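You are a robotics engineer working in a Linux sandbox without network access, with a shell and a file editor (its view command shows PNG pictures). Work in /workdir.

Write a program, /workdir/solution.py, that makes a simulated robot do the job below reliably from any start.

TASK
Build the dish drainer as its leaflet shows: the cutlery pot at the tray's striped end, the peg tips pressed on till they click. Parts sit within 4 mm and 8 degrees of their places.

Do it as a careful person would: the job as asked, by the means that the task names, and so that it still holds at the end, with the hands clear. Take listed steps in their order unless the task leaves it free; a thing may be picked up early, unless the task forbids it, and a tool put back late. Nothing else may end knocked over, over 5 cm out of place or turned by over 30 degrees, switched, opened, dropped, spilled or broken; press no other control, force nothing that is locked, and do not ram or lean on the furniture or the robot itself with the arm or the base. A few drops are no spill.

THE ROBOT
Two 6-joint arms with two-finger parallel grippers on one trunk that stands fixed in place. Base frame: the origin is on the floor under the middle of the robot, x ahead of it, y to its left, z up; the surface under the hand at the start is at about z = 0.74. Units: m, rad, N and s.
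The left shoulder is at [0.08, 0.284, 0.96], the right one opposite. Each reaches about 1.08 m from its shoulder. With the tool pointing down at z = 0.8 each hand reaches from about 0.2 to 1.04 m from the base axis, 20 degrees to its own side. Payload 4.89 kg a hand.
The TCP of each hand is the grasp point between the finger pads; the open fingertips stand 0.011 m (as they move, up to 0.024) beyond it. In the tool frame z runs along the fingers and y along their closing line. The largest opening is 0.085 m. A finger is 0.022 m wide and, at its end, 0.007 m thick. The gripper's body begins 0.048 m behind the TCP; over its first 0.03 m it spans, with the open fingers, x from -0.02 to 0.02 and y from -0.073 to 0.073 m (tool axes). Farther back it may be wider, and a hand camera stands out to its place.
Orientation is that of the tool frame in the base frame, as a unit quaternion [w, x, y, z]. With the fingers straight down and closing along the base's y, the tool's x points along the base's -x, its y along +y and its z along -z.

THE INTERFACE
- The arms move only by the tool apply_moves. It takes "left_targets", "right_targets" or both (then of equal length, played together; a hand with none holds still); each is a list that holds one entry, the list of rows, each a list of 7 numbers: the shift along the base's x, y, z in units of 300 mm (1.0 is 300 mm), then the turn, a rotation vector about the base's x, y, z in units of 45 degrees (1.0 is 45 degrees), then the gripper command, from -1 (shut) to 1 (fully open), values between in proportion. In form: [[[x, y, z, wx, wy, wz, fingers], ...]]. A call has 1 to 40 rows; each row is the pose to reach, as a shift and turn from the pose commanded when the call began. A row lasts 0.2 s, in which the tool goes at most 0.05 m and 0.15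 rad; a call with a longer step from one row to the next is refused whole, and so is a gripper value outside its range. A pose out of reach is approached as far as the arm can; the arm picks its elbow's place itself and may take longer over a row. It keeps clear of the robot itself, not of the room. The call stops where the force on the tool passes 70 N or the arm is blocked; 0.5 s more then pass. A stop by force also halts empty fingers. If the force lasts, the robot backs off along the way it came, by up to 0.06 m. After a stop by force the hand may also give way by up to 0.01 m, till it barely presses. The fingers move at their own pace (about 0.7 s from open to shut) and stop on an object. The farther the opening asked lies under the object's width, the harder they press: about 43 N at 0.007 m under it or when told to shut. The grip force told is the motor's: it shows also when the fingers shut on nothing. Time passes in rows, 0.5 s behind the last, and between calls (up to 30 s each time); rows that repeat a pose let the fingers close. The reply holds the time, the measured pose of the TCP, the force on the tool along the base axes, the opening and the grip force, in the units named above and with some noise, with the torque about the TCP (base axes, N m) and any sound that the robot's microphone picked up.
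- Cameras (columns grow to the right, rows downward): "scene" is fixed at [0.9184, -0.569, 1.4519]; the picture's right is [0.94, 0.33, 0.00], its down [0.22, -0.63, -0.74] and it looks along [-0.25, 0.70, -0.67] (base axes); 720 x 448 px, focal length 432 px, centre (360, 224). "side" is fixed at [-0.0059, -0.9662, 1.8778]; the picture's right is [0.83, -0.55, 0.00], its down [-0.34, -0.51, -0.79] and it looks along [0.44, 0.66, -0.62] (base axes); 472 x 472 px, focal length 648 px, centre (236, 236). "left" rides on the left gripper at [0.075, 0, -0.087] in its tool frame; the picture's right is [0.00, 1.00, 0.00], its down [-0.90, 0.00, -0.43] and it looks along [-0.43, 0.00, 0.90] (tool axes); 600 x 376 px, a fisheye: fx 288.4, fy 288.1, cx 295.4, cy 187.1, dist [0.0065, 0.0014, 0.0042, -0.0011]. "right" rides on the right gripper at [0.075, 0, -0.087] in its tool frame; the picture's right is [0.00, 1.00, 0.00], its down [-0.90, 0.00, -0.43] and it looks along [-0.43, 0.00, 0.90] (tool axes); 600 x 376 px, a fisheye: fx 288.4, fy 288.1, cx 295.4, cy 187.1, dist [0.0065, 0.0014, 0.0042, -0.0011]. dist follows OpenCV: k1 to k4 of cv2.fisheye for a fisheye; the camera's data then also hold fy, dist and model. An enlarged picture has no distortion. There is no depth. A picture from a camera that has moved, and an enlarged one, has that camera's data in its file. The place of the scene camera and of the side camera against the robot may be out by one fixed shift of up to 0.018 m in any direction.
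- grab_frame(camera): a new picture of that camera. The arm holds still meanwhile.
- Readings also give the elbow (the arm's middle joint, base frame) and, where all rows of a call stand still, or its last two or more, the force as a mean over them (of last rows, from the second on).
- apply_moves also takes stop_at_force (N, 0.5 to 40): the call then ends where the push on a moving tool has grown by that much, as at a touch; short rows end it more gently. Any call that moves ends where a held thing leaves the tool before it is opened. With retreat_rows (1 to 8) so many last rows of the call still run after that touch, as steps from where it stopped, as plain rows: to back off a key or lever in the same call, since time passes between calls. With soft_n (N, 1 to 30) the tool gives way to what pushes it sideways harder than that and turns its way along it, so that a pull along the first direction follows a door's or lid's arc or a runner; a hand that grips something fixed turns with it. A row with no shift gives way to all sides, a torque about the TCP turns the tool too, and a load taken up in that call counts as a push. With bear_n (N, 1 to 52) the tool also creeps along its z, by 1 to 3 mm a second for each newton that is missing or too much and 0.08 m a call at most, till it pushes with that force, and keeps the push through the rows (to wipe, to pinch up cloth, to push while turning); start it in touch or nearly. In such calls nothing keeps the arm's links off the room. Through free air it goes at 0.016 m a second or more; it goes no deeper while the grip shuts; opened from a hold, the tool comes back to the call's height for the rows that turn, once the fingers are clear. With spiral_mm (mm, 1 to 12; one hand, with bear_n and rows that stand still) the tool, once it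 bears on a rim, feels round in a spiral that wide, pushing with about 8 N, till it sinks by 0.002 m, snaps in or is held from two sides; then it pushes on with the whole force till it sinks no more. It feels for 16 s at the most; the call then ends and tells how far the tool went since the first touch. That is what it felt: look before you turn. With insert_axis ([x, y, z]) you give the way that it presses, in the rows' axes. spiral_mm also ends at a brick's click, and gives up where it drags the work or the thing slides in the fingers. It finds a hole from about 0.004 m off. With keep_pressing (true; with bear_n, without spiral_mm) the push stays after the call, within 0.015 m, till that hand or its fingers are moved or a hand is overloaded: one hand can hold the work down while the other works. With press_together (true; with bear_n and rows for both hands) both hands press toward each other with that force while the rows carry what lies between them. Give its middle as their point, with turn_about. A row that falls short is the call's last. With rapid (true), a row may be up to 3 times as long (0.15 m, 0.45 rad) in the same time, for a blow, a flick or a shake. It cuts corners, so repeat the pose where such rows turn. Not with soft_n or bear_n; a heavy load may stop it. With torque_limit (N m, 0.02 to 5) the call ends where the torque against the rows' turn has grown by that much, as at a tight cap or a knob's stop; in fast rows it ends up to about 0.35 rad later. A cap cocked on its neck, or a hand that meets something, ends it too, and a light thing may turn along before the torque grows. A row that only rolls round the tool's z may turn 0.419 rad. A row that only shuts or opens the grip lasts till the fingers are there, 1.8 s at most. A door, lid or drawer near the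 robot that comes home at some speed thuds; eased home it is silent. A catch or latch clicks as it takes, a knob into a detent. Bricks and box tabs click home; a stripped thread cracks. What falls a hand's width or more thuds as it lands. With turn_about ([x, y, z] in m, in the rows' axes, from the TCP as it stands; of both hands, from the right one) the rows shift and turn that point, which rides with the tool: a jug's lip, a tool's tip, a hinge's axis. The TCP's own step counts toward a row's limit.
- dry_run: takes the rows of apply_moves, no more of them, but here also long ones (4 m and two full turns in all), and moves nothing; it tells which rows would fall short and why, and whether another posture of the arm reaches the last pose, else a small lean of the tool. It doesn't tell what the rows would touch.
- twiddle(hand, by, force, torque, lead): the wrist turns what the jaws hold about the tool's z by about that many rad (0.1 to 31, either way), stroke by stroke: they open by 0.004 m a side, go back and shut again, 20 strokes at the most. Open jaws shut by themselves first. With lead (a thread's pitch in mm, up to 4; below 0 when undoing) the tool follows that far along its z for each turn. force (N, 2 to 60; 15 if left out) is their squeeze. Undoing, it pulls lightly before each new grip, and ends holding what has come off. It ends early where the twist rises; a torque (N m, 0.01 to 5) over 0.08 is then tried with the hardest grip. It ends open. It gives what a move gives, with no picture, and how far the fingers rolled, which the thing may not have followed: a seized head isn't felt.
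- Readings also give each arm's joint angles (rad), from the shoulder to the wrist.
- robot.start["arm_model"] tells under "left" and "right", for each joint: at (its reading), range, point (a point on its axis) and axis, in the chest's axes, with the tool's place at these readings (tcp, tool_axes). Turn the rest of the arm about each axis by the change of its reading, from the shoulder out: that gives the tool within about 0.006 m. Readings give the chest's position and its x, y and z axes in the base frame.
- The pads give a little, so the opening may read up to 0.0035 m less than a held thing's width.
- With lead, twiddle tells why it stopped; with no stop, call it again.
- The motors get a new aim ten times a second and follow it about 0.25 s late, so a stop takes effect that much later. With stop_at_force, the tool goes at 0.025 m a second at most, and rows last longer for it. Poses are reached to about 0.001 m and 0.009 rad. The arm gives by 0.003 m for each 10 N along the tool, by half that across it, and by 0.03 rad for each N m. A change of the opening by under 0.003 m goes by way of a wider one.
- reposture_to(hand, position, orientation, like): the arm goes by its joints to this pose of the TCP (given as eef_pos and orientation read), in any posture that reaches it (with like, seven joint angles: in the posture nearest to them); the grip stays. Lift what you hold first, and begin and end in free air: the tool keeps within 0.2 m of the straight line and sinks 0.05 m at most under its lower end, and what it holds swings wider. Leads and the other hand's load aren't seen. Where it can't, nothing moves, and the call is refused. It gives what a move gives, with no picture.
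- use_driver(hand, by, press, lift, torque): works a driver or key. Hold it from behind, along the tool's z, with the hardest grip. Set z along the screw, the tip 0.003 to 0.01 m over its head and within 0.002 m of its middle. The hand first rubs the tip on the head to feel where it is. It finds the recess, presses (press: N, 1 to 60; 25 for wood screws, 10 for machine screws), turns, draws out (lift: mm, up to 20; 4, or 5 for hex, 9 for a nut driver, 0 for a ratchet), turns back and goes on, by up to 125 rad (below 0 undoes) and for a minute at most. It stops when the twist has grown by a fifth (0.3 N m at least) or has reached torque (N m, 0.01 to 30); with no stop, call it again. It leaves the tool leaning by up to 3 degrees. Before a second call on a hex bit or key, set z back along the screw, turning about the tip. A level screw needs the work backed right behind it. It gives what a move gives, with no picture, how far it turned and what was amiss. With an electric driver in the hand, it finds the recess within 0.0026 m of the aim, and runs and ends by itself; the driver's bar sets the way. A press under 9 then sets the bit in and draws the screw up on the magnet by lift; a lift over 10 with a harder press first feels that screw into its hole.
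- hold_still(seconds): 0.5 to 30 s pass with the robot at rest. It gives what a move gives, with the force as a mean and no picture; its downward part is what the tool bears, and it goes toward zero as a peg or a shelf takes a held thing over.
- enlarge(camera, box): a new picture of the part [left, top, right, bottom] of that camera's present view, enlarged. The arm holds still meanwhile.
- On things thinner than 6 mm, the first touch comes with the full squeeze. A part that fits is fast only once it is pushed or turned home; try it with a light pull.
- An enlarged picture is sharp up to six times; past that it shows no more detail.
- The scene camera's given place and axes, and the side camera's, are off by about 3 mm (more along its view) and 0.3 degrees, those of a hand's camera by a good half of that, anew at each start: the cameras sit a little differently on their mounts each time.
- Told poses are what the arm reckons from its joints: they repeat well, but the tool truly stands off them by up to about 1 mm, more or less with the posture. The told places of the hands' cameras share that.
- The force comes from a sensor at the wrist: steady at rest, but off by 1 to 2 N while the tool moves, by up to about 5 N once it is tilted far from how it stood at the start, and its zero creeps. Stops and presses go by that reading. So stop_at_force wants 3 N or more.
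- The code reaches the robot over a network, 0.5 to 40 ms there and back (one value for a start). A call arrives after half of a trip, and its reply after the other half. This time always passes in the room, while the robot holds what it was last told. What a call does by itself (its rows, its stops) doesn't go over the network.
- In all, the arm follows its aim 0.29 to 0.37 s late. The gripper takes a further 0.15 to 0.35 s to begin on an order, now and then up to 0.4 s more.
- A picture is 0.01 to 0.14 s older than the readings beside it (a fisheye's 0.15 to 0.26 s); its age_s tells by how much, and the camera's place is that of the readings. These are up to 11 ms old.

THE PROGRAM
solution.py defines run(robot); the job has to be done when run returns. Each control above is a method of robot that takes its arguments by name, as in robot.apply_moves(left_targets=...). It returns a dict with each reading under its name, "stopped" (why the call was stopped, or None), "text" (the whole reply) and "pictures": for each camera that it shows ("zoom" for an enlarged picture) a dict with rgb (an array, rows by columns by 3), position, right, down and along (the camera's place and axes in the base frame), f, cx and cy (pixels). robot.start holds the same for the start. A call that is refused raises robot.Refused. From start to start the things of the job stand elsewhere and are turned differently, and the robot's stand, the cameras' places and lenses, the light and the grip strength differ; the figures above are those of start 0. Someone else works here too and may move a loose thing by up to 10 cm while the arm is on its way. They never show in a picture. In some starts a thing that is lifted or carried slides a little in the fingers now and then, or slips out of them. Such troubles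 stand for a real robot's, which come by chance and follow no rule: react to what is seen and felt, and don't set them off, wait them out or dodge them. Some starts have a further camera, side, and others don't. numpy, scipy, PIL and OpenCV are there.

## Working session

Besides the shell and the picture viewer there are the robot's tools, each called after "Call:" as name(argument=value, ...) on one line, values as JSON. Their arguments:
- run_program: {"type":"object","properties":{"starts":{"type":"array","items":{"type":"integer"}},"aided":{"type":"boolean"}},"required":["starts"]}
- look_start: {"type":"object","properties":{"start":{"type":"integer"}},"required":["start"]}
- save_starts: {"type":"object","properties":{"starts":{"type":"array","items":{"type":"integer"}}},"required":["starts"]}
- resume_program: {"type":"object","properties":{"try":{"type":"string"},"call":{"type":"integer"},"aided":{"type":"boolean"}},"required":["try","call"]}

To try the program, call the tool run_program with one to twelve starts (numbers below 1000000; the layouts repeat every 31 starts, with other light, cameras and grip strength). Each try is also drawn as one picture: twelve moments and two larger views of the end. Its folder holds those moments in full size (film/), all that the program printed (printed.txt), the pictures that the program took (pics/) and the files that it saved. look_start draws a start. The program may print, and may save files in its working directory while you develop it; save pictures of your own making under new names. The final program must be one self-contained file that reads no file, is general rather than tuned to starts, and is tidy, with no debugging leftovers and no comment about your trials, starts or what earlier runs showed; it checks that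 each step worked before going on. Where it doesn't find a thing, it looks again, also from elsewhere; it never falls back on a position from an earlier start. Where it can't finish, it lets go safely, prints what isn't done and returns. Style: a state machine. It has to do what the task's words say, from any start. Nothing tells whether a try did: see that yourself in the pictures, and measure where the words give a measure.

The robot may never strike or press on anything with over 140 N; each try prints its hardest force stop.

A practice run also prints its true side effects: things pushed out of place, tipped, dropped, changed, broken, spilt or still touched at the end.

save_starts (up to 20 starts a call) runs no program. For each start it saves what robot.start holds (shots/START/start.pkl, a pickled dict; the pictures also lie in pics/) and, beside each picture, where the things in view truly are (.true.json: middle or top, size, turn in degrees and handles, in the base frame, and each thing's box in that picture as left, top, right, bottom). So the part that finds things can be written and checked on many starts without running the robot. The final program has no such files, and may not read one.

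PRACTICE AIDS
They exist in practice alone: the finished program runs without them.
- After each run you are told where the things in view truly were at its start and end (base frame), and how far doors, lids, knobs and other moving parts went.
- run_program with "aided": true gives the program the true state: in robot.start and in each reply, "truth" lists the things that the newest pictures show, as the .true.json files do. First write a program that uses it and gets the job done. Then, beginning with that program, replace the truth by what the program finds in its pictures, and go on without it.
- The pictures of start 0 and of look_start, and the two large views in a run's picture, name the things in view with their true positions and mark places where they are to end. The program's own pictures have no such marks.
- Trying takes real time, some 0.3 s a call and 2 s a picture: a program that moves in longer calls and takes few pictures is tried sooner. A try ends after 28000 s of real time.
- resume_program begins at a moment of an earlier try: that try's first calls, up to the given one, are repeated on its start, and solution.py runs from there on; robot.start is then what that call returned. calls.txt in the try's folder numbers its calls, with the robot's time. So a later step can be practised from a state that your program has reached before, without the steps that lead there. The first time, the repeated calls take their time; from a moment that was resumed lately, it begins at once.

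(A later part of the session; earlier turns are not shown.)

Call:
run_program(starts=[3,13,25,18,19,20,21,22,23,24,26,28], aided=true)

```text
start 3: the program ran to its end; ended at 622 s after 366 calls; force stops 0; side effects: none; picture: runs/010_start3/film.png
truly, at the start (base frame, m): enamel drainer tray middle [0.876, 0.085, 0.747], turned 18.0 degrees; notched bearer middle [0.83, 0.391, 0.754], turned -94.0 degrees; drilled rail middle [0.848, 0.259, 0.753], turned 1.0 degrees; notched bearer middle [0.762, 0.467, 0.754], turned 74.0 degrees; drilled rail middle [0.856, 0.331, 0.753], turned -2.0 degrees; short peg middle [0.752, -0.158, 0.784], turned -90.0 degrees; short peg middle [0.752, -0.206, 0.784], turned -90.0 degrees; short peg middle [0.802, -0.158, 0.784], turned -90.0 degrees; short peg middle [0.802, -0.206, 0.784], turned -90.0 degrees; short peg middle [0.852, -0.158, 0.784], turned -90.0 degrees; short peg middle [0.852, -0.206, 0.784], turned -90.0 degrees; long peg middle [0.902, -0.158, 0.806], turned -90.0 degrees; long peg middle [0.902, -0.206, 0.806], turned -90.0 degrees; cutlery pot middle [0.879, -0.324, 0.782], turned -83.0 degrees; pot divider middle [0.957, -0.182, 0.793], turned -90.0 degrees; peg tip middle [0.655, -0.173, 0.749], turned 26.0 degrees
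truly, at the end (base frame, m): enamel drainer tray middle [0.678, 0.003, 0.747], turned 18.0 degrees; notched bearer middle [0.778, 0.034, 0.758], turned -162.0 degrees; drilled rail middle [0.693, -0.045, 0.769], turned 18.0 degrees; notched bearer middle [0.578, -0.029, 0.758], turned 18.0 degrees; drilled rail middle [0.663, 0.05, 0.769], turned 18.0 degrees; short peg middle [0.664, -0.055, 0.806], turned -90.0 degrees; short peg middle [0.634, 0.04, 0.806], turned -60.0 degrees; short peg middle [0.622, -0.068, 0.806], turned -91.0 degrees; short peg middle [0.591, 0.027, 0.806], turned -60.0 degrees; short peg middle [0.579, -0.082, 0.806], turned -90.0 degrees; short peg middle [0.548, 0.014, 0.806], turned -60.0 degrees; long peg middle [0.736, -0.031, 0.828], turned -90.0 degrees; long peg middle [0.705, 0.064, 0.828], turned -84.0 degrees; cutlery pot middle [0.75, 0.025, 0.824], turned 17.0 degrees; pot divider middle [0.767, 0.03, 0.837], turned -163.0 degrees; peg tip middle [0.736, -0.031, 0.889], turned 27.0 degrees

seated 16 calls 366 725s {'grab': 83, 'appl': 429, 'enla': 90}

start 13: the program ran to its end; ended at 663 s after 385 calls; force stops 0; side effects: none; picture: runs/010_start13/film.png
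truly, at the start (base frame, m): enamel drainer tray middle [0.674, 0.063, 0.747], turned 32.0 degrees; notched bearer middle [0.649, 0.44, 0.754], turned -70.0 degrees; drilled rail middle [0.766, 0.266, 0.753], turned -3.0 degrees; notched bearer middle [0.849, 0.457, 0.754], turned 175.0 degrees; drilled rail middle [0.772, 0.32, 0.753], turned 0.0 degrees; short peg middle [0.652, -0.158, 0.784], turned -90.0 degrees; short peg middle [0.652, -0.206, 0.784], turned -90.0 degrees; short peg middle [0.702, -0.158, 0.784], turned -90.0 degrees; short peg middle [0.702, -0.206, 0.784], turned -90.0 degrees; short peg middle [0.752, -0.158, 0.784], turned -90.0 degrees; short peg middle [0.752, -0.206, 0.784], turned -90.0 degrees; long peg middle [0.802, -0.158, 0.806], turned -90.0 degrees; long peg middle [0.802, -0.206, 0.806], turned -90.0 degrees; cutlery pot middle [0.811, -0.338, 0.782], turned 94.0 degrees; pot divider middle [0.857, -0.182, 0.793], turned -90.0 degrees; peg tip middle [0.566, -0.173, 0.749], turned 5.0 degrees
truly, at the end (base frame, m): enamel drainer tray middle [0.652, 0.034, 0.747], turned 32.0 degrees; notched bearer middle [0.563, -0.021, 0.758], turned -148.0 degrees; drilled rail middle [0.679, -0.008, 0.769], turned 32.0 degrees; notched bearer middle [0.742, 0.089, 0.758], turned 32.0 degrees; drilled rail middle [0.626, 0.077, 0.769], turned 32.0 degrees; short peg middle [0.653, -0.023, 0.806], turned -75.0 degrees; short peg middle [0.6, 0.061, 0.806], turned -75.0 degrees; short peg middle [0.614, -0.047, 0.806], turned -90.0 degrees; short peg middle [0.561, 0.038, 0.806], turned -60.0 degrees; short peg middle [0.576, -0.07, 0.806], turned -90.0 degrees; short peg middle [0.523, 0.015, 0.806], turned -36.0 degrees; long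 peg middle [0.717, 0.016, 0.828], turned -75.0 degrees; long peg middle [0.664, 0.101, 0.828], turned -40.0 degrees; cutlery pot middle [0.716, 0.074, 0.824], turned 32.0 degrees; pot divider middle [0.731, 0.083, 0.837], turned -148.0 degrees; peg tip middle [0.717, 0.016, 0.889], turned 19.0 degrees
grasp: the rail has slipped out of the fingers.
seated 16 calls 385 809s {'grab': 97, 'appl': 473, 'enla': 99}

start 25: the program ran to its end; ended at 884 s after 461 calls; force stops 0; side effects: none; picture: runs/010_start25/film.png
truly, at the start (base frame, m): enamel drainer tray middle [0.884, 0.062, 0.747], turned -152.0 degrees; notched bearer middle [0.916, 0.4, 0.754], turned -85.0 degrees; drilled rail middle [0.904, 0.26, 0.753], turned 2.0 degrees; notched bearer middle [0.955, 0.489, 0.754], turned 115.0 degrees; drilled rail middle [0.93, 0.342, 0.753], turned -1.0 degrees; short peg middle [0.802, -0.158, 0.784], turned -90.0 degrees; short peg middle [0.802, -0.206, 0.784], turned -90.0 degrees; short peg middle [0.852, -0.158, 0.784], turned -90.0 degrees; short peg middle [0.852, -0.206, 0.784], turned -90.0 degrees; short peg middle [0.902, -0.158, 0.784], turned -90.0 degrees; short peg middle [0.902, -0.206, 0.784], turned -90.0 degrees; long peg middle [0.952, -0.158, 0.806], turned -90.0 degrees; long peg middle [0.952, -0.206, 0.806], turned -90.0 degrees; cutlery pot middle [0.94, -0.324, 0.782], turned -6.0 degrees; pot divider middle [1.007, -0.182, 0.793], turned -90.0 degrees; peg tip middle [0.689, -0.204, 0.749], turned -165.0 degrees
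truly, at the end (base frame, m): enamel drainer tray middle [0.683, -0.046, 0.747], turned -152.0 degrees; notched bearer middle [0.776, 0.004, 0.758], turned -152.0 degrees; drilled rail middle [0.66, -0.001, 0.769], turned -152.0 degrees; notched bearer middle [0.591, -0.095, 0.758], turned 28.0 degrees; drilled rail middle [0.707, -0.09, 0.769], turned -152.0 degrees; short peg middle [0.686, 0.012, 0.806], turned -75.0 degrees; short peg middle [0.733, -0.075, 0.806], turned -75.0 degrees; short peg middle [0.726, 0.034, 0.806], turned -75.0 degrees; short peg middle [0.773, -0.054, 0.806], turned -75.0 degrees; short peg middle [0.766, 0.055, 0.806], turned -75.0 degrees; short peg middle [0.813, -0.033, 0.806], turned -75.0 degrees; long peg middle [0.62, -0.022, 0.828], turned -75.0 degrees; long peg middle [0.667, -0.111, 0.828], turned -75.0 degrees; cutlery pot middle [0.615, -0.081, 0.824], turned -152.0 degrees; pot divider middle [0.601, -0.089, 0.837], turned -152.0 degrees; peg tip middle [0.62, -0.022, 0.889], turned -133.0 degrees
approach: the pot is not where it should be.
set_aside: the pot is not where it should be.
approach: the tip is not where it should be.
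seated 16 calls 461 1403s {'grab': 149, 'appl': 823, 'enla': 164}

start 18: the program ran to its end; ended at 716 s after 409 calls; force stops 0; side effects: none; picture: runs/010_start18/film.png
truly, at the start (base frame, m): enamel drainer tray middle [0.804, 0.112, 0.747], turned -21.0 degrees; notched bearer middle [0.922, 0.475, 0.754], turned -94.0 degrees; drilled rail middle [0.76, 0.371, 0.753], turned -6.0 degrees; notched bearer middle [0.71, 0.55, 0.754], turned 53.0 degrees; drilled rail middle [0.784, 0.302, 0.753], turned 176.0 degrees; short peg middle [0.702, -0.058, 0.784], turned -90.0 degrees; short peg middle [0.702, -0.106, 0.784], turned -90.0 degrees; short peg middle [0.752, -0.058, 0.784], turned -90.0 degrees; short peg middle [0.752, -0.106, 0.784], turned -90.0 degrees; short peg middle [0.802, -0.058, 0.784], turned -90.0 degrees; short peg middle [0.802, -0.106, 0.784], turned -90.0 degrees; long peg middle [0.852, -0.058, 0.806], turned -90.0 degrees; long peg middle [0.852, -0.106, 0.806], turned -90.0 degrees; cutlery pot middle [0.939, -0.199, 0.782], turned -111.0 degrees; pot divider middle [0.907, -0.082, 0.793], turned -90.0 degrees; peg tip middle [0.598, -0.104, 0.749], turned 59.0 degrees
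truly, at the end (base frame, m): enamel drainer tray middle [0.624, 0.112, 0.747], turned -22.0 degrees; notched bearer middle [0.722, 0.073, 0.758], turned -21.0 degrees; drilled rail middle [0.607, 0.064, 0.769], turned -22.0 degrees; notched bearer middle [0.527, 0.15, 0.758], turned 158.0 degrees; drilled rail middle [0.643, 0.158, 0.769], turned -22.0 degrees; short peg middle [0.578, 0.075, 0.806], turned -75.0 degrees; short peg middle [0.616, 0.169, 0.806], turned -75.0 degrees; short peg middle [0.537, 0.092, 0.806], turned -76.0 degrees; short peg middle [0.573, 0.186, 0.806], turned -59.0 degrees; short peg middle [0.495, 0.109, 0.806], turned -60.0 degrees; short peg middle [0.532, 0.202, 0.806], turned -61.0 degrees; long peg middle [0.649, 0.048, 0.828], turned -75.0 degrees; long peg middle [0.685, 0.141, 0.828], turned -75.0 degrees; cutlery pot middle [0.696, 0.083, 0.824], turned -22.0 degrees; pot divider middle [0.712, 0.077, 0.837], turned 159.0 degrees; peg tip middle [0.649, 0.048, 0.889], turned 73.0 degrees
approach: the rail is not where it should be.
seated 16 calls 409 1042s {'grab': 120, 'appl': 623, 'enla': 128}

start 19: the program ran to its end; ended at 827 s after 458 calls; force stops 0; side effects: none; picture: runs/010_start19/film.png
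truly, at the start (base frame, m): enamel drainer tray middle [0.81, 0.145, 0.747], turned -85.0 degrees; notched bearer middle [0.756, 0.449, 0.754], turned -93.0 degrees; drilled rail middle [0.958, 0.102, 0.753], turned 85.0 degrees; notched bearer middle [0.822, 0.531, 0.754], turned -80.0 degrees; drilled rail middle [0.799, 0.344, 0.753], turned -3.0 degrees; short peg middle [0.702, -0.108, 0.784], turned -90.0 degrees; short peg middle [0.702, -0.156, 0.784], turned -90.0 degrees; short peg middle [0.752, -0.108, 0.784], turned -90.0 degrees; short peg middle [0.752, -0.156, 0.784], turned -90.0 degrees; short peg middle [0.802, -0.108, 0.784], turned -90.0 degrees; short peg middle [0.802, -0.156, 0.784], turned -90.0 degrees; long peg middle [0.852, -0.108, 0.806], turned -90.0 degrees; long peg middle [0.852, -0.156, 0.806], turned -90.0 degrees; cutlery pot middle [0.799, -0.276, 0.782], turned -174.0 degrees; pot divider middle [0.907, -0.132, 0.793], turned -90.0 degrees; peg tip middle [0.608, -0.167, 0.749], turned 31.0 degrees
truly, at the end (base frame, m): enamel drainer tray middle [0.592, 0.075, 0.747], turned -85.0 degrees; notched bearer middle [0.584, 0.18, 0.758], turned -85.0 degrees; drilled rail middle [0.643, 0.08, 0.769], turned -85.0 degrees; notched bearer middle [0.601, -0.029, 0.758], turned 95.0 degrees; drilled rail middle [0.543, 0.071, 0.769], turned -85.0 degrees; short peg middle [0.541, 0.101, 0.806], turned -60.0 degrees; short peg middle [0.64, 0.11, 0.806], turned -61.0 degrees; short peg middle [0.537, 0.146, 0.806], turned -60.0 degrees; short peg middle [0.637, 0.155, 0.806], turned -75.0 degrees; short peg middle [0.534, 0.191, 0.806], turned -58.0 degrees; short peg middle [0.633, 0.2, 0.806], turned -60.0 degrees; long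 peg middle [0.547, 0.026, 0.828], turned -74.0 degrees; long peg middle [0.646, 0.035, 0.828], turned -75.0 degrees; cutlery pot middle [0.599, 0.001, 0.824], turned -85.0 degrees; pot divider middle [0.601, -0.016, 0.837], turned -85.0 degrees; peg tip middle [0.547, 0.026, 0.889], turned 46.0 degrees
grasp: the fingers did not get the bearer.
approach: the bearer is not where it should be.
set_aside: the rail has slipped out of the fingers.
carry: the divider has slipped out of the fingers.
seated 16 calls 458 1241s {'grab': 125, 'appl': 746, 'enla': 163}

start 20: the program ran to its end; ended at 617 s after 365 calls; force stops 0; side effects: none; picture: runs/010_start20/film.png
truly, at the start (base frame, m): enamel drainer tray middle [0.681, 0.031, 0.747], turned -169.0 degrees; notched bearer middle [0.5, 0.536, 0.754], turned -76.0 degrees; drilled rail middle [0.504, 0.273, 0.753], turned 3.0 degrees; notched bearer middle [0.695, 0.42, 0.754], turned -101.0 degrees; drilled rail middle [0.563, 0.199, 0.753], turned -177.0 degrees; short peg middle [0.552, -0.158, 0.784], turned -90.0 degrees; short peg middle [0.552, -0.206, 0.784], turned -90.0 degrees; short peg middle [0.602, -0.158, 0.784], turned -90.0 degrees; short peg middle [0.602, -0.206, 0.784], turned -90.0 degrees; short peg middle [0.652, -0.158, 0.784], turned -90.0 degrees; short peg middle [0.652, -0.206, 0.784], turned -90.0 degrees; long peg middle [0.702, -0.158, 0.806], turned -90.0 degrees; long peg middle [0.702, -0.206, 0.806], turned -90.0 degrees; cutlery pot middle [0.759, -0.303, 0.782], turned 60.0 degrees; pot divider middle [0.757, -0.182, 0.793], turned -90.0 degrees; peg tip middle [0.478, -0.252, 0.749], turned -2.0 degrees
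truly, at the end (base frame, m): enamel drainer tray middle [0.623, 0.012, 0.747], turned -169.0 degrees; notched bearer middle [0.726, 0.032, 0.758], turned -169.0 degrees; drilled rail middle [0.633, -0.038, 0.769], turned -169.0 degrees; notched bearer middle [0.52, -0.009, 0.758], turned -169.0 degrees; drilled rail middle [0.614, 0.06, 0.769], turned -169.0 degrees; short peg middle [0.643, 0.066, 0.806], turned -75.0 degrees; short peg middle [0.663, -0.032, 0.806], turned -90.0 degrees; short peg middle [0.687, 0.075, 0.806], turned -75.0 degrees; short peg middle [0.707, -0.023, 0.806], turned -90.0 degrees; short peg middle [0.731, 0.084, 0.806], turned -75.0 degrees; short peg middle [0.751, -0.014, 0.806], turned -90.0 degrees; long peg middle [0.57, 0.051, 0.828], turned -75.0 degrees; long peg middle [0.59, -0.047, 0.828], turned -59.0 degrees; cutlery pot middle [0.55, -0.005, 0.824], turned -168.0 degrees; pot divider middle [0.535, -0.008, 0.837], turned -168.0 degrees; peg tip middle [0.57, 0.051, 0.889], turned 28.0 degrees

seated 16 calls 365 775s {'grab': 91, 'appl': 436, 'enla': 101}

start 21: the program ran to its end; ended at 655 s after 377 calls; force stops 0; side effects: none; picture: runs/010_start21/film.png
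truly, at the start (base frame, m): enamel drainer tray middle [0.793, 0.064, 0.747], turned -82.0 degrees; notched bearer middle [0.865, 0.375, 0.754], turned 74.0 degrees; drilled rail middle [0.781, 0.273, 0.753], turned -1.0 degrees; notched bearer middle [0.555, 0.354, 0.754], turned -2.0 degrees; drilled rail middle [0.574, 0.091, 0.753], turned -87.0 degrees; short peg middle [0.652, -0.158, 0.784], turned -90.0 degrees; short peg middle [0.652, -0.206, 0.784], turned -90.0 degrees; short peg middle [0.702, -0.158, 0.784], turned -90.0 degrees; short peg middle [0.702, -0.206, 0.784], turned -90.0 degrees; short peg middle [0.752, -0.158, 0.784], turned -90.0 degrees; short peg middle [0.752, -0.206, 0.784], turned -90.0 degrees; long peg middle [0.802, -0.158, 0.806], turned -90.0 degrees; long peg middle [0.802, -0.206, 0.806], turned -90.0 degrees; cutlery pot middle [0.977, -0.349, 0.782], turned -97.0 degrees; pot divider middle [0.857, -0.182, 0.793], turned -90.0 degrees; peg tip middle [0.726, -0.337, 0.749], turned -81.0 degrees
truly, at the end (base frame, m): enamel drainer tray middle [0.618, 0.056, 0.747], turned -80.0 degrees; notched bearer middle [0.636, -0.047, 0.758], turned 100.0 degrees; drilled rail middle [0.668, 0.065, 0.769], turned -80.0 degrees; notched bearer middle [0.6, 0.16, 0.758], turned -81.0 degrees; drilled rail middle [0.569, 0.048, 0.769], turned -80.0 degrees; short peg middle [0.564, 0.077, 0.806], turned -61.0 degrees; short peg middle [0.662, 0.094, 0.806], turned -60.0 degrees; short peg middle [0.557, 0.122, 0.806], turned -75.0 degrees; short peg middle [0.655, 0.139, 0.806], turned -61.0 degrees; short peg middle [0.549, 0.166, 0.806], turned -60.0 degrees; short peg middle [0.647, 0.184, 0.806], turned -60.0 degrees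; long peg middle [0.576, 0.004, 0.828], turned -75.0 degrees; long peg middle [0.675, 0.02, 0.828], turned -62.0 degrees; cutlery pot middle [0.63, -0.018, 0.824], turned -80.0 degrees; pot divider middle [0.633, -0.034, 0.837], turned -80.0 degrees; peg tip middle [0.675, 0.02, 0.889], turned -52.0 degrees

seated 16 calls 377 892s {'grab': 105, 'appl': 513, 'enla': 112}

start 22: the program ran to its end; ended at 733 s after 403 calls; force stops 0; side effects: none; picture: runs/010_start22/film.png
truly, at the start (base frame, m): enamel drainer tray middle [0.811, 0.051, 0.747], turned -88.0 degrees; notched bearer middle [0.902, 0.314, 0.754], turned 96.0 degrees; drilled rail middle [0.767, 0.243, 0.753], turned 2.0 degrees; notched bearer middle [0.798, 0.481, 0.754], turned -92.0 degrees; drilled rail middle [0.623, 0.319, 0.753], turned 179.0 degrees; short peg middle [0.652, -0.158, 0.784], turned -90.0 degrees; short peg middle [0.652, -0.206, 0.784], turned -90.0 degrees; short peg middle [0.702, -0.158, 0.784], turned -90.0 degrees; short peg middle [0.702, -0.206, 0.784], turned -90.0 degrees; short peg middle [0.752, -0.158, 0.784], turned -90.0 degrees; short peg middle [0.752, -0.206, 0.784], turned -90.0 degrees; long peg middle [0.802, -0.158, 0.806], turned -90.0 degrees; long peg middle [0.802, -0.206, 0.806], turned -90.0 degrees; cutlery pot middle [0.821, -0.302, 0.782], turned -100.0 degrees; pot divider middle [0.857, -0.182, 0.793], turned -90.0 degrees; peg tip middle [0.622, -0.292, 0.749], turned 174.0 degrees
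truly, at the end (base frame, m): enamel drainer tray middle [0.613, 0.042, 0.747], turned -87.0 degrees; notched bearer middle [0.607, 0.147, 0.758], turned 93.0 degrees; drilled rail middle [0.663, 0.045, 0.769], turned -87.0 degrees; notched bearer middle [0.618, -0.062, 0.758], turned 93.0 degrees; drilled rail middle [0.563, 0.04, 0.769], turned -87.0 degrees; short peg middle [0.561, 0.07, 0.806], turned -60.0 degrees; short peg middle [0.661, 0.074, 0.806], turned -60.0 degrees; short peg middle [0.559, 0.114, 0.806], turned -75.0 degrees; short peg middle [0.659, 0.119, 0.806], turned -60.0 degrees; short peg middle [0.556, 0.159, 0.806], turned -57.0 degrees; short peg middle [0.657, 0.164, 0.806], turned -60.0 degrees; long peg middle [0.565, -0.005, 0.828], turned -72.0 degrees; long peg middle [0.665, 0.0, 0.828], turned -60.0 degrees; cutlery pot middle [0.617, -0.033, 0.824], turned -87.0 degrees; pot divider middle [0.619, -0.048, 0.837], turned -87.0 degrees; peg tip middle [0.565, -0.005, 0.889], turned -156.0 degrees
approach: the rail is not where it should be.
seated 16 calls 403 1131s {'grab': 133, 'appl': 674, 'enla': 142}

start 23: the program ran to its end; ended at 627 s after 366 calls; force stops 0; side effects: none; picture: runs/010_start23/film.png
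truly, at the start (base frame, m): enamel drainer tray middle [0.69, 0.077, 0.747], turned -93.0 degrees; notched bearer middle [0.593, 0.517, 0.754], turned -95.0 degrees; drilled rail middle [0.626, 0.276, 0.753], turned -178.0 degrees; notched bearer middle [0.672, 0.426, 0.754], turned -75.0 degrees; drilled rail middle [0.75, 0.342, 0.753], turned -178.0 degrees; short peg middle [0.552, -0.158, 0.784], turned -90.0 degrees; short peg middle [0.552, -0.206, 0.784], turned -90.0 degrees; short peg middle [0.602, -0.158, 0.784], turned -90.0 degrees; short peg middle [0.602, -0.206, 0.784], turned -90.0 degrees; short peg middle [0.652, -0.158, 0.784], turned -90.0 degrees; short peg middle [0.652, -0.206, 0.784], turned -90.0 degrees; long peg middle [0.702, -0.158, 0.806], turned -90.0 degrees; long peg middle [0.702, -0.206, 0.806], turned -90.0 degrees; cutlery pot middle [0.867, -0.294, 0.782], turned -99.0 degrees; pot divider middle [0.757, -0.182, 0.793], turned -90.0 degrees; peg tip middle [0.656, -0.301, 0.749], turned -85.0 degrees
truly, at the end (base frame, m): enamel drainer tray middle [0.612, 0.047, 0.747], turned -92.0 degrees; notched bearer middle [0.608, -0.058, 0.758], turned 88.0 degrees; drilled rail middle [0.562, 0.049, 0.769], turned -92.0 degrees; notched bearer middle [0.616, 0.152, 0.758], turned -92.0 degrees; drilled rail middle [0.662, 0.044, 0.769], turned -92.0 degrees; short peg middle [0.563, 0.079, 0.806], turned -73.0 degrees; short peg middle [0.663, 0.075, 0.806], turned -60.0 degrees; short peg middle [0.564, 0.124, 0.806], turned -75.0 degrees; short peg middle [0.665, 0.119, 0.806], turned -75.0 degrees; short peg middle [0.566, 0.169, 0.806], turned -58.0 degrees; short peg middle [0.667, 0.164, 0.806], turned -60.0 degrees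; long peg middle [0.56, 0.004, 0.828], turned -77.0 degrees; long peg middle [0.66, 0.0, 0.828], turned -60.0 degrees; cutlery pot middle [0.609, -0.029, 0.824], turned -92.0 degrees; pot divider middle [0.609, -0.045, 0.837], turned -92.0 degrees; peg tip middle [0.66, 0.0, 0.889], turned -55.0 degrees

seated 16 calls 366 858s {'grab': 100, 'appl': 498, 'enla': 107}

start 24: the program ran to its end; ended at 668 s after 390 calls; force stops 0; side effects: none; picture: runs/010_start24/film.png
truly, at the start (base frame, m): enamel drainer tray middle [0.658, 0.111, 0.747], turned -169.0 degrees; notched bearer middle [0.787, 0.461, 0.754], turned -93.0 degrees; drilled rail middle [0.677, 0.299, 0.753], turned -2.0 degrees; notched bearer middle [0.728, 0.555, 0.754], turned -90.0 degrees; drilled rail middle [0.779, 0.376, 0.753], turned -5.0 degrees; short peg middle [0.602, -0.108, 0.784], turned -90.0 degrees; short peg middle [0.602, -0.156, 0.784], turned -90.0 degrees; short peg middle [0.652, -0.108, 0.784], turned -90.0 degrees; short peg middle [0.652, -0.156, 0.784], turned -90.0 degrees; short peg middle [0.702, -0.108, 0.784], turned -90.0 degrees; short peg middle [0.702, -0.156, 0.784], turned -90.0 degrees; long peg middle [0.752, -0.108, 0.806], turned -90.0 degrees; long peg middle [0.752, -0.156, 0.806], turned -90.0 degrees; cutlery pot middle [0.748, -0.263, 0.782], turned -107.0 degrees; pot divider middle [0.807, -0.132, 0.793], turned -90.0 degrees; peg tip middle [0.537, -0.185, 0.749], turned -120.0 degrees
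truly, at the end (base frame, m): enamel drainer tray middle [0.604, 0.034, 0.747], turned -169.0 degrees; notched bearer middle [0.708, 0.055, 0.758], turned -169.0 degrees; drilled rail middle [0.595, 0.084, 0.769], turned -169.0 degrees; notched bearer middle [0.502, 0.014, 0.758], turned -169.0 degrees; drilled rail middle [0.615, -0.014, 0.769], turned -169.0 degrees; short peg middle [0.624, 0.089, 0.806], turned -75.0 degrees; short peg middle [0.644, -0.008, 0.806], turned -74.0 degrees; short peg middle [0.668, 0.098, 0.806], turned -73.0 degrees; short peg middle [0.689, 0.001, 0.806], turned -75.0 degrees; short peg middle [0.712, 0.107, 0.806], turned -75.0 degrees; short peg middle [0.732, 0.01, 0.806], turned -75.0 degrees; long peg middle [0.551, 0.075, 0.828], turned -75.0 degrees; long peg middle [0.571, -0.024, 0.828], turned -75.0 degrees; cutlery pot middle [0.531, 0.02, 0.824], turned -169.0 degrees; pot divider middle [0.515, 0.017, 0.837], turned -169.0 degrees; peg tip middle [0.571, -0.024, 0.889], turned -105.0 degrees
draw_tray: the fingers did not get the tray.
approach: the tray is not where it should be.
seated 16 calls 390 953s {'grab': 115, 'appl': 556, 'enla': 128}

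start 26: the program ran to its end; ended at 963 s after 536 calls; force stops 0; side effects: none; picture: runs/010_start26/film.png
truly, at the start (base frame, m): enamel drainer tray middle [0.843, 0.039, 0.747], turned -98.0 degrees; notched bearer middle [0.69, 0.527, 0.754], turned -65.0 degrees; drilled rail middle [0.78, 0.24, 0.753], turned 4.0 degrees; notched bearer middle [0.729, 0.408, 0.754], turned -80.0 degrees; drilled rail middle [0.671, 0.333, 0.753], turned -8.0 degrees; short peg middle [0.702, -0.158, 0.784], turned -90.0 degrees; short peg middle [0.702, -0.206, 0.784], turned -90.0 degrees; short peg middle [0.752, -0.158, 0.784], turned -90.0 degrees; short peg middle [0.752, -0.206, 0.784], turned -90.0 degrees; short peg middle [0.802, -0.158, 0.784], turned -90.0 degrees; short peg middle [0.802, -0.206, 0.784], turned -90.0 degrees; long peg middle [0.852, -0.158, 0.806], turned -90.0 degrees; long peg middle [0.852, -0.206, 0.806], turned -90.0 degrees; cutlery pot middle [0.968, -0.316, 0.782], turned -125.0 degrees; pot divider middle [0.907, -0.182, 0.793], turned -90.0 degrees; peg tip middle [0.589, -0.209, 0.749], turned 138.0 degrees
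truly, at the end (base frame, m): enamel drainer tray middle [0.605, 0.041, 0.747], turned -97.0 degrees; notched bearer middle [0.593, -0.063, 0.758], turned -97.0 degrees; drilled rail middle [0.655, 0.036, 0.769], turned -97.0 degrees; notched bearer middle [0.618, 0.146, 0.758], turned -97.0 degrees; drilled rail middle [0.556, 0.048, 0.769], turned -97.0 degrees; short peg middle [0.56, 0.077, 0.806], turned -75.0 degrees; short peg middle [0.658, 0.065, 0.806], turned -60.0 degrees; short peg middle [0.565, 0.123, 0.806], turned -75.0 degrees; short peg middle [0.664, 0.111, 0.806], turned -60.0 degrees; short peg middle [0.571, 0.167, 0.806], turned -60.0 degrees; short peg middle [0.669, 0.155, 0.806], turned -59.0 degrees; long peg middle [0.551, 0.003, 0.828], turned -74.0 degrees; long peg middle [0.65, -0.009, 0.828], turned -60.0 degrees; cutlery pot middle [0.597, -0.032, 0.824], turned -97.0 degrees; pot divider middle [0.594, -0.048, 0.837], turned -97.0 degrees; peg tip middle [0.65, -0.009, 0.889], turned 152.0 degrees
survey: the peg block does not show.
approach: the tip is not where it should be.
confirm: the tip does not show.
seated 16 calls 536 1444s {'grab': 152, 'appl': 903, 'enla': 213}

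start 28: the program ran to its end; ended at 655 s after 371 calls; force stops 0; side effects: none; picture: runs/010_start28/film.png
truly, at the start (base frame, m): enamel drainer tray middle [0.607, 0.145, 0.747], turned 175.0 degrees; notched bearer middle [0.677, 0.451, 0.754], turned -70.0 degrees; drilled rail middle [0.582, 0.313, 0.753], turned -2.0 degrees; notched bearer middle [0.692, 0.567, 0.754], turned -74.0 degrees; drilled rail middle [0.616, 0.37, 0.753], turned 2.0 degrees; short peg middle [0.502, -0.108, 0.784], turned -90.0 degrees; short peg middle [0.502, -0.156, 0.784], turned -90.0 degrees; short peg middle [0.552, -0.108, 0.784], turned -90.0 degrees; short peg middle [0.552, -0.156, 0.784], turned -90.0 degrees; short peg middle [0.602, -0.108, 0.784], turned -90.0 degrees; short peg middle [0.602, -0.156, 0.784], turned -90.0 degrees; long peg middle [0.652, -0.108, 0.806], turned -90.0 degrees; long peg middle [0.652, -0.156, 0.806], turned -90.0 degrees; cutlery pot middle [0.818, -0.259, 0.782], turned 151.0 degrees; pot divider middle [0.707, -0.132, 0.793], turned -90.0 degrees; peg tip middle [0.442, -0.169, 0.749], turned 4.0 degrees
truly, at the end (base frame, m): enamel drainer tray middle [0.568, 0.095, 0.747], turned 175.0 degrees; notched bearer middle [0.673, 0.087, 0.758], turned 175.0 degrees; drilled rail middle [0.572, 0.146, 0.769], turned 175.0 degrees; notched bearer middle [0.464, 0.104, 0.758], turned -5.0 degrees; drilled rail middle [0.564, 0.046, 0.769], turned 175.0 degrees; short peg middle [0.602, 0.143, 0.806], turned -74.0 degrees; short peg middle [0.593, 0.043, 0.806], turned -75.0 degrees; short peg middle [0.647, 0.14, 0.806], turned -74.0 degrees; short peg middle [0.639, 0.039, 0.806], turned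 -75.0 degrees; short peg middle [0.692, 0.136, 0.806], turned -75.0 degrees; short peg middle [0.683, 0.036, 0.806], turned -75.0 degrees; long peg middle [0.528, 0.15, 0.828], turned -60.0 degrees; long peg middle [0.519, 0.05, 0.828], turned -75.0 degrees; cutlery pot middle [0.493, 0.103, 0.824], turned 175.0 degrees; pot divider middle [0.477, 0.105, 0.837], turned 174.0 degrees; peg tip middle [0.528, 0.15, 0.889], turned 65.0 degrees

seated 16 calls 371 930s {'grab': 102, 'appl': 559, 'enla': 112}
```

```bash
cd /workdir && cat dev/lg; for s in 25; do grep -n "PRINT" runs/010_start$s/log.txt; done; W=170 dev/lg 25 6 22 "PRINT"  | grep -v "^.*     c[0-9]" | head -120
```

```text
#!/bin/bash
# lg START before after [pattern]
d=$(ls -d /workdir/runs/*_start$1 | tail -1)
grep -B${2:-6} -A${3:-2} -E "${4:-PRINT}" $d/log.txt | sed -E 's/ +/ /g;s/\[ /[/g;s/ \]/]/g;s/track//;s/share //;s/stopped in row ([0-9]+) \([a-z]+ hand\): the force on the tool changed.*/FORCESTOP \1/;s/; the commanded.*//;s/-0\.([] ])/0\1/g;s/\.([] ])/\1/g' | cut -c1-${W:-140}
234:PRINT Setback in approach: the pot is not where it should be.
279:PRINT Setback in set_aside: the pot is not where it should be.
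341:PRINT Setback in approach: the tip is not where it should be.
623:PRINT The drainer is built.
 OFF [0 0 0] r[0 0 0.1]
CHOOSE 
 plan pot right cost 2.0 grip [0 0 71] tilt 10 carry 0.0s goal [600.9 -88.9 783.2] r[-151.8 0 0]
APPROACH pot
 c176 t340 r n22 [954.7 -335.5 871.1] F [0.1 -0.4 1.5] w71.3 g0
 #43 v65 pot(1) None
PRINT Setback in approach: the pot is not where it should be.
RECOVER pot
 c179 t343 r n4 [954.7 -335.5 871.1] F [0.1 -0.6 1.3] w71.3 g0
 c180 t345 r n6 [953.9 -344.2 919.8] F [0 -0.4 1.4] w71.3 g0
RESUME pot
SEARCH pot
 c181 t350 r n21 [865.9 -434.1 960.9] F [0.1 -0.3 1.1] w71.3 g0
 c182 t352 r n4 [865.9 -434.1 960.9] F [-0.1 -0.2 0.8] w85.2 g0
 c184 t355 r n10 [924.6 -353.1 960.4] F [0.2 -0.1 0.3] w85.2 g0
 c186 t358 r n10 [865.4 -274.3 961] F [0.3 -1.5 0.7] w85.2 g0
 gone v68 pot True 0.20 793/815
 gone v68 pot False 0.00 0/246
 gone v68 pot True 0.15 528/824
 find#9 v68 pot 18 [1013.2 -299.8 739.4] r[-0.6 0.3 0.2] 79.3s
CONFIRM pot
 c188 t392 r n17 [540.5 -191.2 961] F [0 -0.6 0.5] w85.2 g0
 c190 t395 r n12 [660 -110.8 959.8] F [-0.4 -1 0.9] w85.2 g0
 c192 t398 r n11 [540.1 -30.8 960.6] F [1 -1.1 0.2] w85.2 g0
 confirm#44 v71 pot starts 1 0.27 n567 [601.3 -87.9 780.6] r[-150.5 -1.1 -1.7]
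CONFIRM pot
 c194 t403 r n22 [922.3 -410.1 960.6] F [-0.2 -1.2 0.4] w85.2 g0
 c196 t406 r n10 [921.8 -329.5 961.6] F [0 -0.6 0.5] w85.2 g0
 c198 t409 r n10 [922.4 -250 960.4] F [0.2 -1.5 1] w85.2 g0
--
 locate_load#48 v78 pot starts 111 0.61 n133 [499.4 123.2 845.2] r[120 0 91.8]
 c211 t442 r n8 [571.4 164.6 839.8] F [0.4 -1 -0.4] w62.9 g44
 c212 t444 r n16 stop_a=4 [571.4 164.7 827.9] F [0.7 -0.6 1.1] w62.9 g43 FORCESTOP 9
 c213 t446 r n4 [571.2 164.6 827.9] F [0.3 -0.9 0.9] w76.8 g0
 c214 t448 r n6 [569.2 163.8 878] F [0.4 -0.6 0.8] w76.8 g0
 #49 v80 pot(1) None
PRINT Setback in set_aside: the pot is not where it should be.
RECOVER pot
 c217 t451 r n4 [569.3 163.8 878] F [0.5 -0.6 1] w76.8 g0
 c218 t453 r n6 [568 162.8 928.1] F [1.1 -1 0.3] w76.8 g0
RESUME pot
SEARCH pot
 c219 t456 r n12 [516.5 90.2 960.4] F [0.4 0.1 1.1] w76.8 g0
 c220 t458 r n4 [516.5 90.2 960.4] F [0.8 0.4 0.9] w84.7 g0
 c222 t461 r n12 [636.7 169.8 960.6] F [0.1 -0.4 0.6] w84.7 g0
 c224 t464 r n12 [517.6 249.8 960.3] F [0.8 -0.2 0.5] w84.7 g0
 gone v83 pot True 0.26 356/360
 gone v83 pot True 0.19 350/528
 gone v83 pot False 0.00 0/0
 find#10 v83 pot 9 [572.5 161 740.4] r[119.8 -0.2 0] 39.7s
CONFIRM pot
 c226 t500 r n22 [902.1 -321.6 961.2] F [0.1 -0.7 0.2] w84.7 g0
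 c227 t502 r n6 [921.4 -350.6 960.7] F [-0.2 -0.1 0.8] w84.7 g0
 c229 t504 r n10 [921.6 -270.3 960.9] F [0.8 -1.1 1.1] w84.7 g0
 c231 t507 r n10 [921.3 -190.7 960.6] F [0.1 -0.6 1.1] w84.7 g0
 confirm#50 v86 pot starts 1 0.03 n756 [1011.6 -299.5 739.9] r[-1.8 0.3 0.2]
CONFIRM pot
 c233 t512 r n21 [535.8 96.7 960.8] F [0.4 0 1.4] w84.7 g0
 c235 t516 r n12 [655.3 176.1 960.5] F [0.5 -0.5 0.8] w84.7 g0
--
 plan tip right cost 0.1 grip [0 0 10] tilt 0 carry 0.0s goal [619.4 -22.4 881.1] r[0 0 0]
APPROACH tip
 c260 t562 r n22 [689.2 -203.2 935.5] F [-0.3 0 1] w33.1 g0
 c261 t565 r n8 [688.6 -203.7 815.6] F [0.4 0 1.1] w33.1 g0
 #59 v98 tip(1) 0.96 n184 d[0.3 0.3 0] t[0 0 0] -> [689.2 -203.1 740.4] r[0 0 0]
 gone v97 tip True 0.49 85/85
PRINT Setback in approach: the tip is not where it should be.
RECOVER tip
 c264 t566 r n4 [688.6 -203.6 815.7] F [0.5 0.3 0.8] w33.1 g0
 c265 t568 r n6 [688.3 -203.7 865.5] F [0.2 -0.6 0.5] w33.1 g0
RESUME tip
SEARCH tip
 c266 t572 r n15 [720.4 -461.2 960.9] F [-0.6 -0.2 0.8] w33.1 g0
 c267 t574 r n4 [720.4 -461.2 960.9] F [-0.5 -0.1 0.8] w85.2 g0
 c269 t578 r n12 [840.7 -381.3 960.7] F [0.5 -0.1 0.7] w85.2 g0
 c271 t581 r n12 [720 -301.3 960.7] F [0.1 -1 1.1] w85.2 g0
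 gone v101 tip False 0.87 273/273
 find#11 v101 tip 9 [795.9 -351 740.1] r[0 -2.4 0.5] 1.9s
CONFIRM tip
 c273 t586 r n12 [720.6 -460.9 960.9] F [0.2 -0.3 0.2] w85.2 g0
 c275 t589 r n11 [840.4 -381.3 960.1] F [0.1 -0.3 1.4] w85.2 g0
 c277 t592 r n12 [721 -301.8 961] F [0.3 -0.3 1.3] w85.2 g0
 confirm#60 v104 tip starts 9 0.97 n273 [795.6 -351.2 739.9] r[0 0 0]
RESUME tip
CHOOSE 
 plan tip right cost 0.1 grip [0 0 10] tilt 0 carry 0.0s goal [619.4 -22.4 881.1] r[0 0 0]
APPROACH tip
 c279 t597 r n13 [688.5 -202.4 815.6] F [0 -0.1 1] w32.9 g0
 #61 v106 tip(1) 0.95 n184 d[-0.2 0 0] t[0 0 0] -> [689 -203.2 740.4] r[0 0 0]
--
 gone v170 short peg False 0.87 196/332
 gone v170 short peg False 0.81 235/330
WITHDRAW short peg
 c460 t883 r n22 [419.2 -280.1 1359.8] F [0.1 0 1.8] w85.2 g0
 c461 t884 r n1 [420 -280.1 1359.9] F [0 0.3 1.5] w85.2 g0
REPORT short peg
PRINT The drainer is built.
```

```bash
cd /workdir && sed -n 228,330p runs/010_start25/log.txt | sed -E 's/ +/ /g;s/\[ /[/g;s/ \]/]/g' | cut -c1-170 | sed -n 28,52p; cat dev/tr.py | head -40; cat dev/lib.py | head -60
```

```text
 c196 t406 r n10 [921.8 -329.5 961.6] F [0. -0.6 0.5] w85.2 g0
 c198 t409 r n10 [922.4 -250. 960.4] F [0.2 -1.5 1.] w85.2 g0
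 confirm#45 v74 pot starts 6 share 0.97 n755 [1013. -299.8 739.6] r[-0.7 0.3 0.2]
RESUME pot
CHOOSE 
 plan pot right cost 5.5 grip [0. 0. 71.] tilt 15 set_aside 0.3s goal [553.8 154.3 744.7] r[120. 0. 0.]
APPROACH pot
 c200 t416 r n22 [998.1 -299.7 868.9] F [-0.7 -0.5 0.6] w71.3 g0
 track#46 v76 pot(1) share 0.98 n629 d[-0.3 -0.6 0.3] t[-0. -0. -0.1] -> [1012.7 -300.4 739.9] r[-0.7 0.3 0.2]
GRASP pot
 c203 t418 r n4 [1001.8 -300.3 850.6] F [0.1 -1.2 0.7] w71.3 g0
 c204 t420 r n8 stop_a=8 [1010.9 -300.9 820.5] F [-0.5 -1.4 0.6] w71.3 g0
 c205 t422 r n4 [1010.8 -301. 820.9] F [0. -1. 0.] w62.9 g44
 c206 t424 r n7 [1011. -301. 850.9] F [0. -1.1 -1.] w62.9 g44
SET_ASIDE pot
 c207 t429 r n22 [645.1 62.8 1000.4] F [0.6 -0.6 0.3] w62.9 g44
 c208 t433 r n13 [553.8 154.7 856.7] F [-0.2 -0.6 -0.1] w62.9 g44
 track#47 v77 pot(1) None
 locate_load#48 v78 pot starts 111 share 0.61 n133 [499.4 123.2 845.2] r[120. 0. 91.8]
 c211 t442 r n8 [571.4 164.6 839.8] F [0.4 -1. -0.4] w62.9 g44
 c212 t444 r n16 stop_a=4 [571.4 164.7 827.9] F [0.7 -0.6 1.1] w62.9 g43 stopped in row 9 (right hand): the force on the tool changed by as much as was asked; the command
 c213 t446 r n4 [571.2 164.6 827.9] F [0.3 -0.9 0.9] w76.8 g0
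 c214 t448 r n6 [569.2 163.8 878.] F [0.4 -0.6 0.8] w76.8 g0
 track#49 v80 pot(1) None
PRINT Setback in set_aside: the pot is not where it should be.
# tr.py RUN scale idx[f]...  -> view/a.png ; suffix f = fisheye view
import sys;sys.path.insert(0,'/workdir/dev')
from lib import *
r=sys.argv[1];sc=float(sys.argv[2]);T=tracks(r);ims=[]
for a in sys.argv[3:]:
    if ':' in a:r,a=a.split(':');T=tracks(r)
    t=T[int(a.rstrip('f'))];v=vload(r,t[0][0 if a.endswith('f') else -1]);B=unpack(t[1]);O=unpack(t[2])
    if t[5]:B=[b.moved(t[5][0]) for b in B]
    im=overlay(v,B,O,sc);cv2.putText(im,r+':'+a,(4,16),0,0.55,(255,0,255),1);ims.append(im)
n=int(1850/(600*sc));stack([row(ims[i:i+n]) for i in range(0,len(ims),n)],'a')
import glob,sys
sys.path.insert(0,'/workdir/dev')
from common import load,truth,stack,row,ortho,ticks,plane
import pickle,json
for _f in sorted(glob.glob('/workdir/src/[0-8]*.py')):exec(compile(open(_f).read(),_f,'exec'))
np.set_printoptions(precision=2,suppress=True,linewidth=170)
def overlay(view,bodies,others=(),scale=1):
    im=cv2.resize(view.lens['rgb'][:,:,::-1],None,fx=scale,fy=scale,interpolation=cv2.INTER_CUBIC if scale>=1 else cv2.INTER_AREA).copy()
    if not bodies:return im
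    p,a,c=visible_edges(view,bodies,others)
    if not len(p):return im
    o,s=nearby_edges(view,p,a,c,1*MM);ok=((abs(o)<0.25*MM+view.pixel_size(p)[:,None])&(s>0.4)).any(1)
    for u,v,k in zip(*view.pixels(p),ok):cv2.circle(im,(int(((u+.5)*scale-.5)*16),int(((v+.5)*scale-.5)*16)),14,(255,0,0) if k else (0,0,255),-1,cv2.LINE_AA,4)
    return im
def resid(view,body,others=(),reach=1.5*MM):
    p,a,c=visible_edges(view,[body],others);o,s=nearby_edges(view,p,a,c,reach)
    b=(s*np.exp(-0.5*(o/(reach*.6))**2)).argmax(1);r=np.arange(len(p))
    return apply(inv(body.frame),p),rotate(inv(body.frame),c),o[r,b],s[r,b]
def true_bodies(things):
    out=[]
    for t in things:
        f=pose((*t['centre'][:2],t['foot_top_z'][0]),t['yaw']*DEG*Z);n=t['name']
        S={'enamel drainer tray':TRAY,'notched bearer':BEARER,'drilled rail':RAIL,'cutlery pot':POT,'peg tip':TIP,'short peg':SHORT_PEG,'long peg':LONG_PEG,'pot divider':DIVIDER}.get(n)
        if S is None:continue
        if S is BEARER:f=f@pose(turn=np.pi/2*Z)
        if S is POT:f=f@pose((0.0165,0,0))
        if S is DIVIDER:out.append(Body(BLOCK,pose((t['centre'][0]-0.105,t['centre'][1],0.74))))
        out.append(Body(S,f))
    return out
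def show(f):return f'{f[:3,3]*1000} rot {Rotation.from_matrix(f[:3,:3]).as_euler("ZYX")/DEG}'
SH={s.name:s for s in(TRAY,BEARER,RAIL,POT,TIP,DIVIDER,SHORT_PEG,LONG_PEG,BLOCK,LEAFLET)}
def rundir(r):return glob.glob(f'/workdir/runs/{r}')[0] if 'start' in r else sorted(glob.glob(f'/workdir/runs/*_start{r}'))[-1]
def vload(r,n):
    p,f,c=pickle.load(open(f'{rundir(r)}/v{n:03d}.pkl','rb'));p['rgb']=cv2.imdecode(p['rgb'],1);return View(p,f,c)
def unpack(l):return [Body(SH[n],f) for n,f in l]
def tracks(r):return pickle.load(open(rundir(r)+'/tracks.pkl','rb'))
def face(v,frame,o,ex,ey,hx,hy,res):
    xs=np.arange(-hx,hx+res/2,res);ys=np.arange(hy,-hy-res/2,-res);A,B=np.meshgrid(xs,ys)
    P=apply(frame,((np.array(o)+A.reshape(-1,1)*ex+B.reshape(-1,1)*ey)*MM));u,w=v.pixels(P)
    return ticks(cv2.remap(v.lens['rgb'],np.float32(u).reshape(A.shape),np.float32(w).reshape(A.shape),cv2.INTER_CUBIC)[:,:,::-1].copy(),hx*MM,hy*MM,res*MM,0.002,5)
def tracked(r,i):
    t=tracks(r)[i];return vload(r,t[0][-1]),unpack(t[1])[0].moved(t[5][0])
```

```bash
cd /workdir && export OMP_NUM_THREADS=1 && python dev/tr.py 25 0.95 46 46f 47 48f 49f 59f
```

```text
(no output)
```

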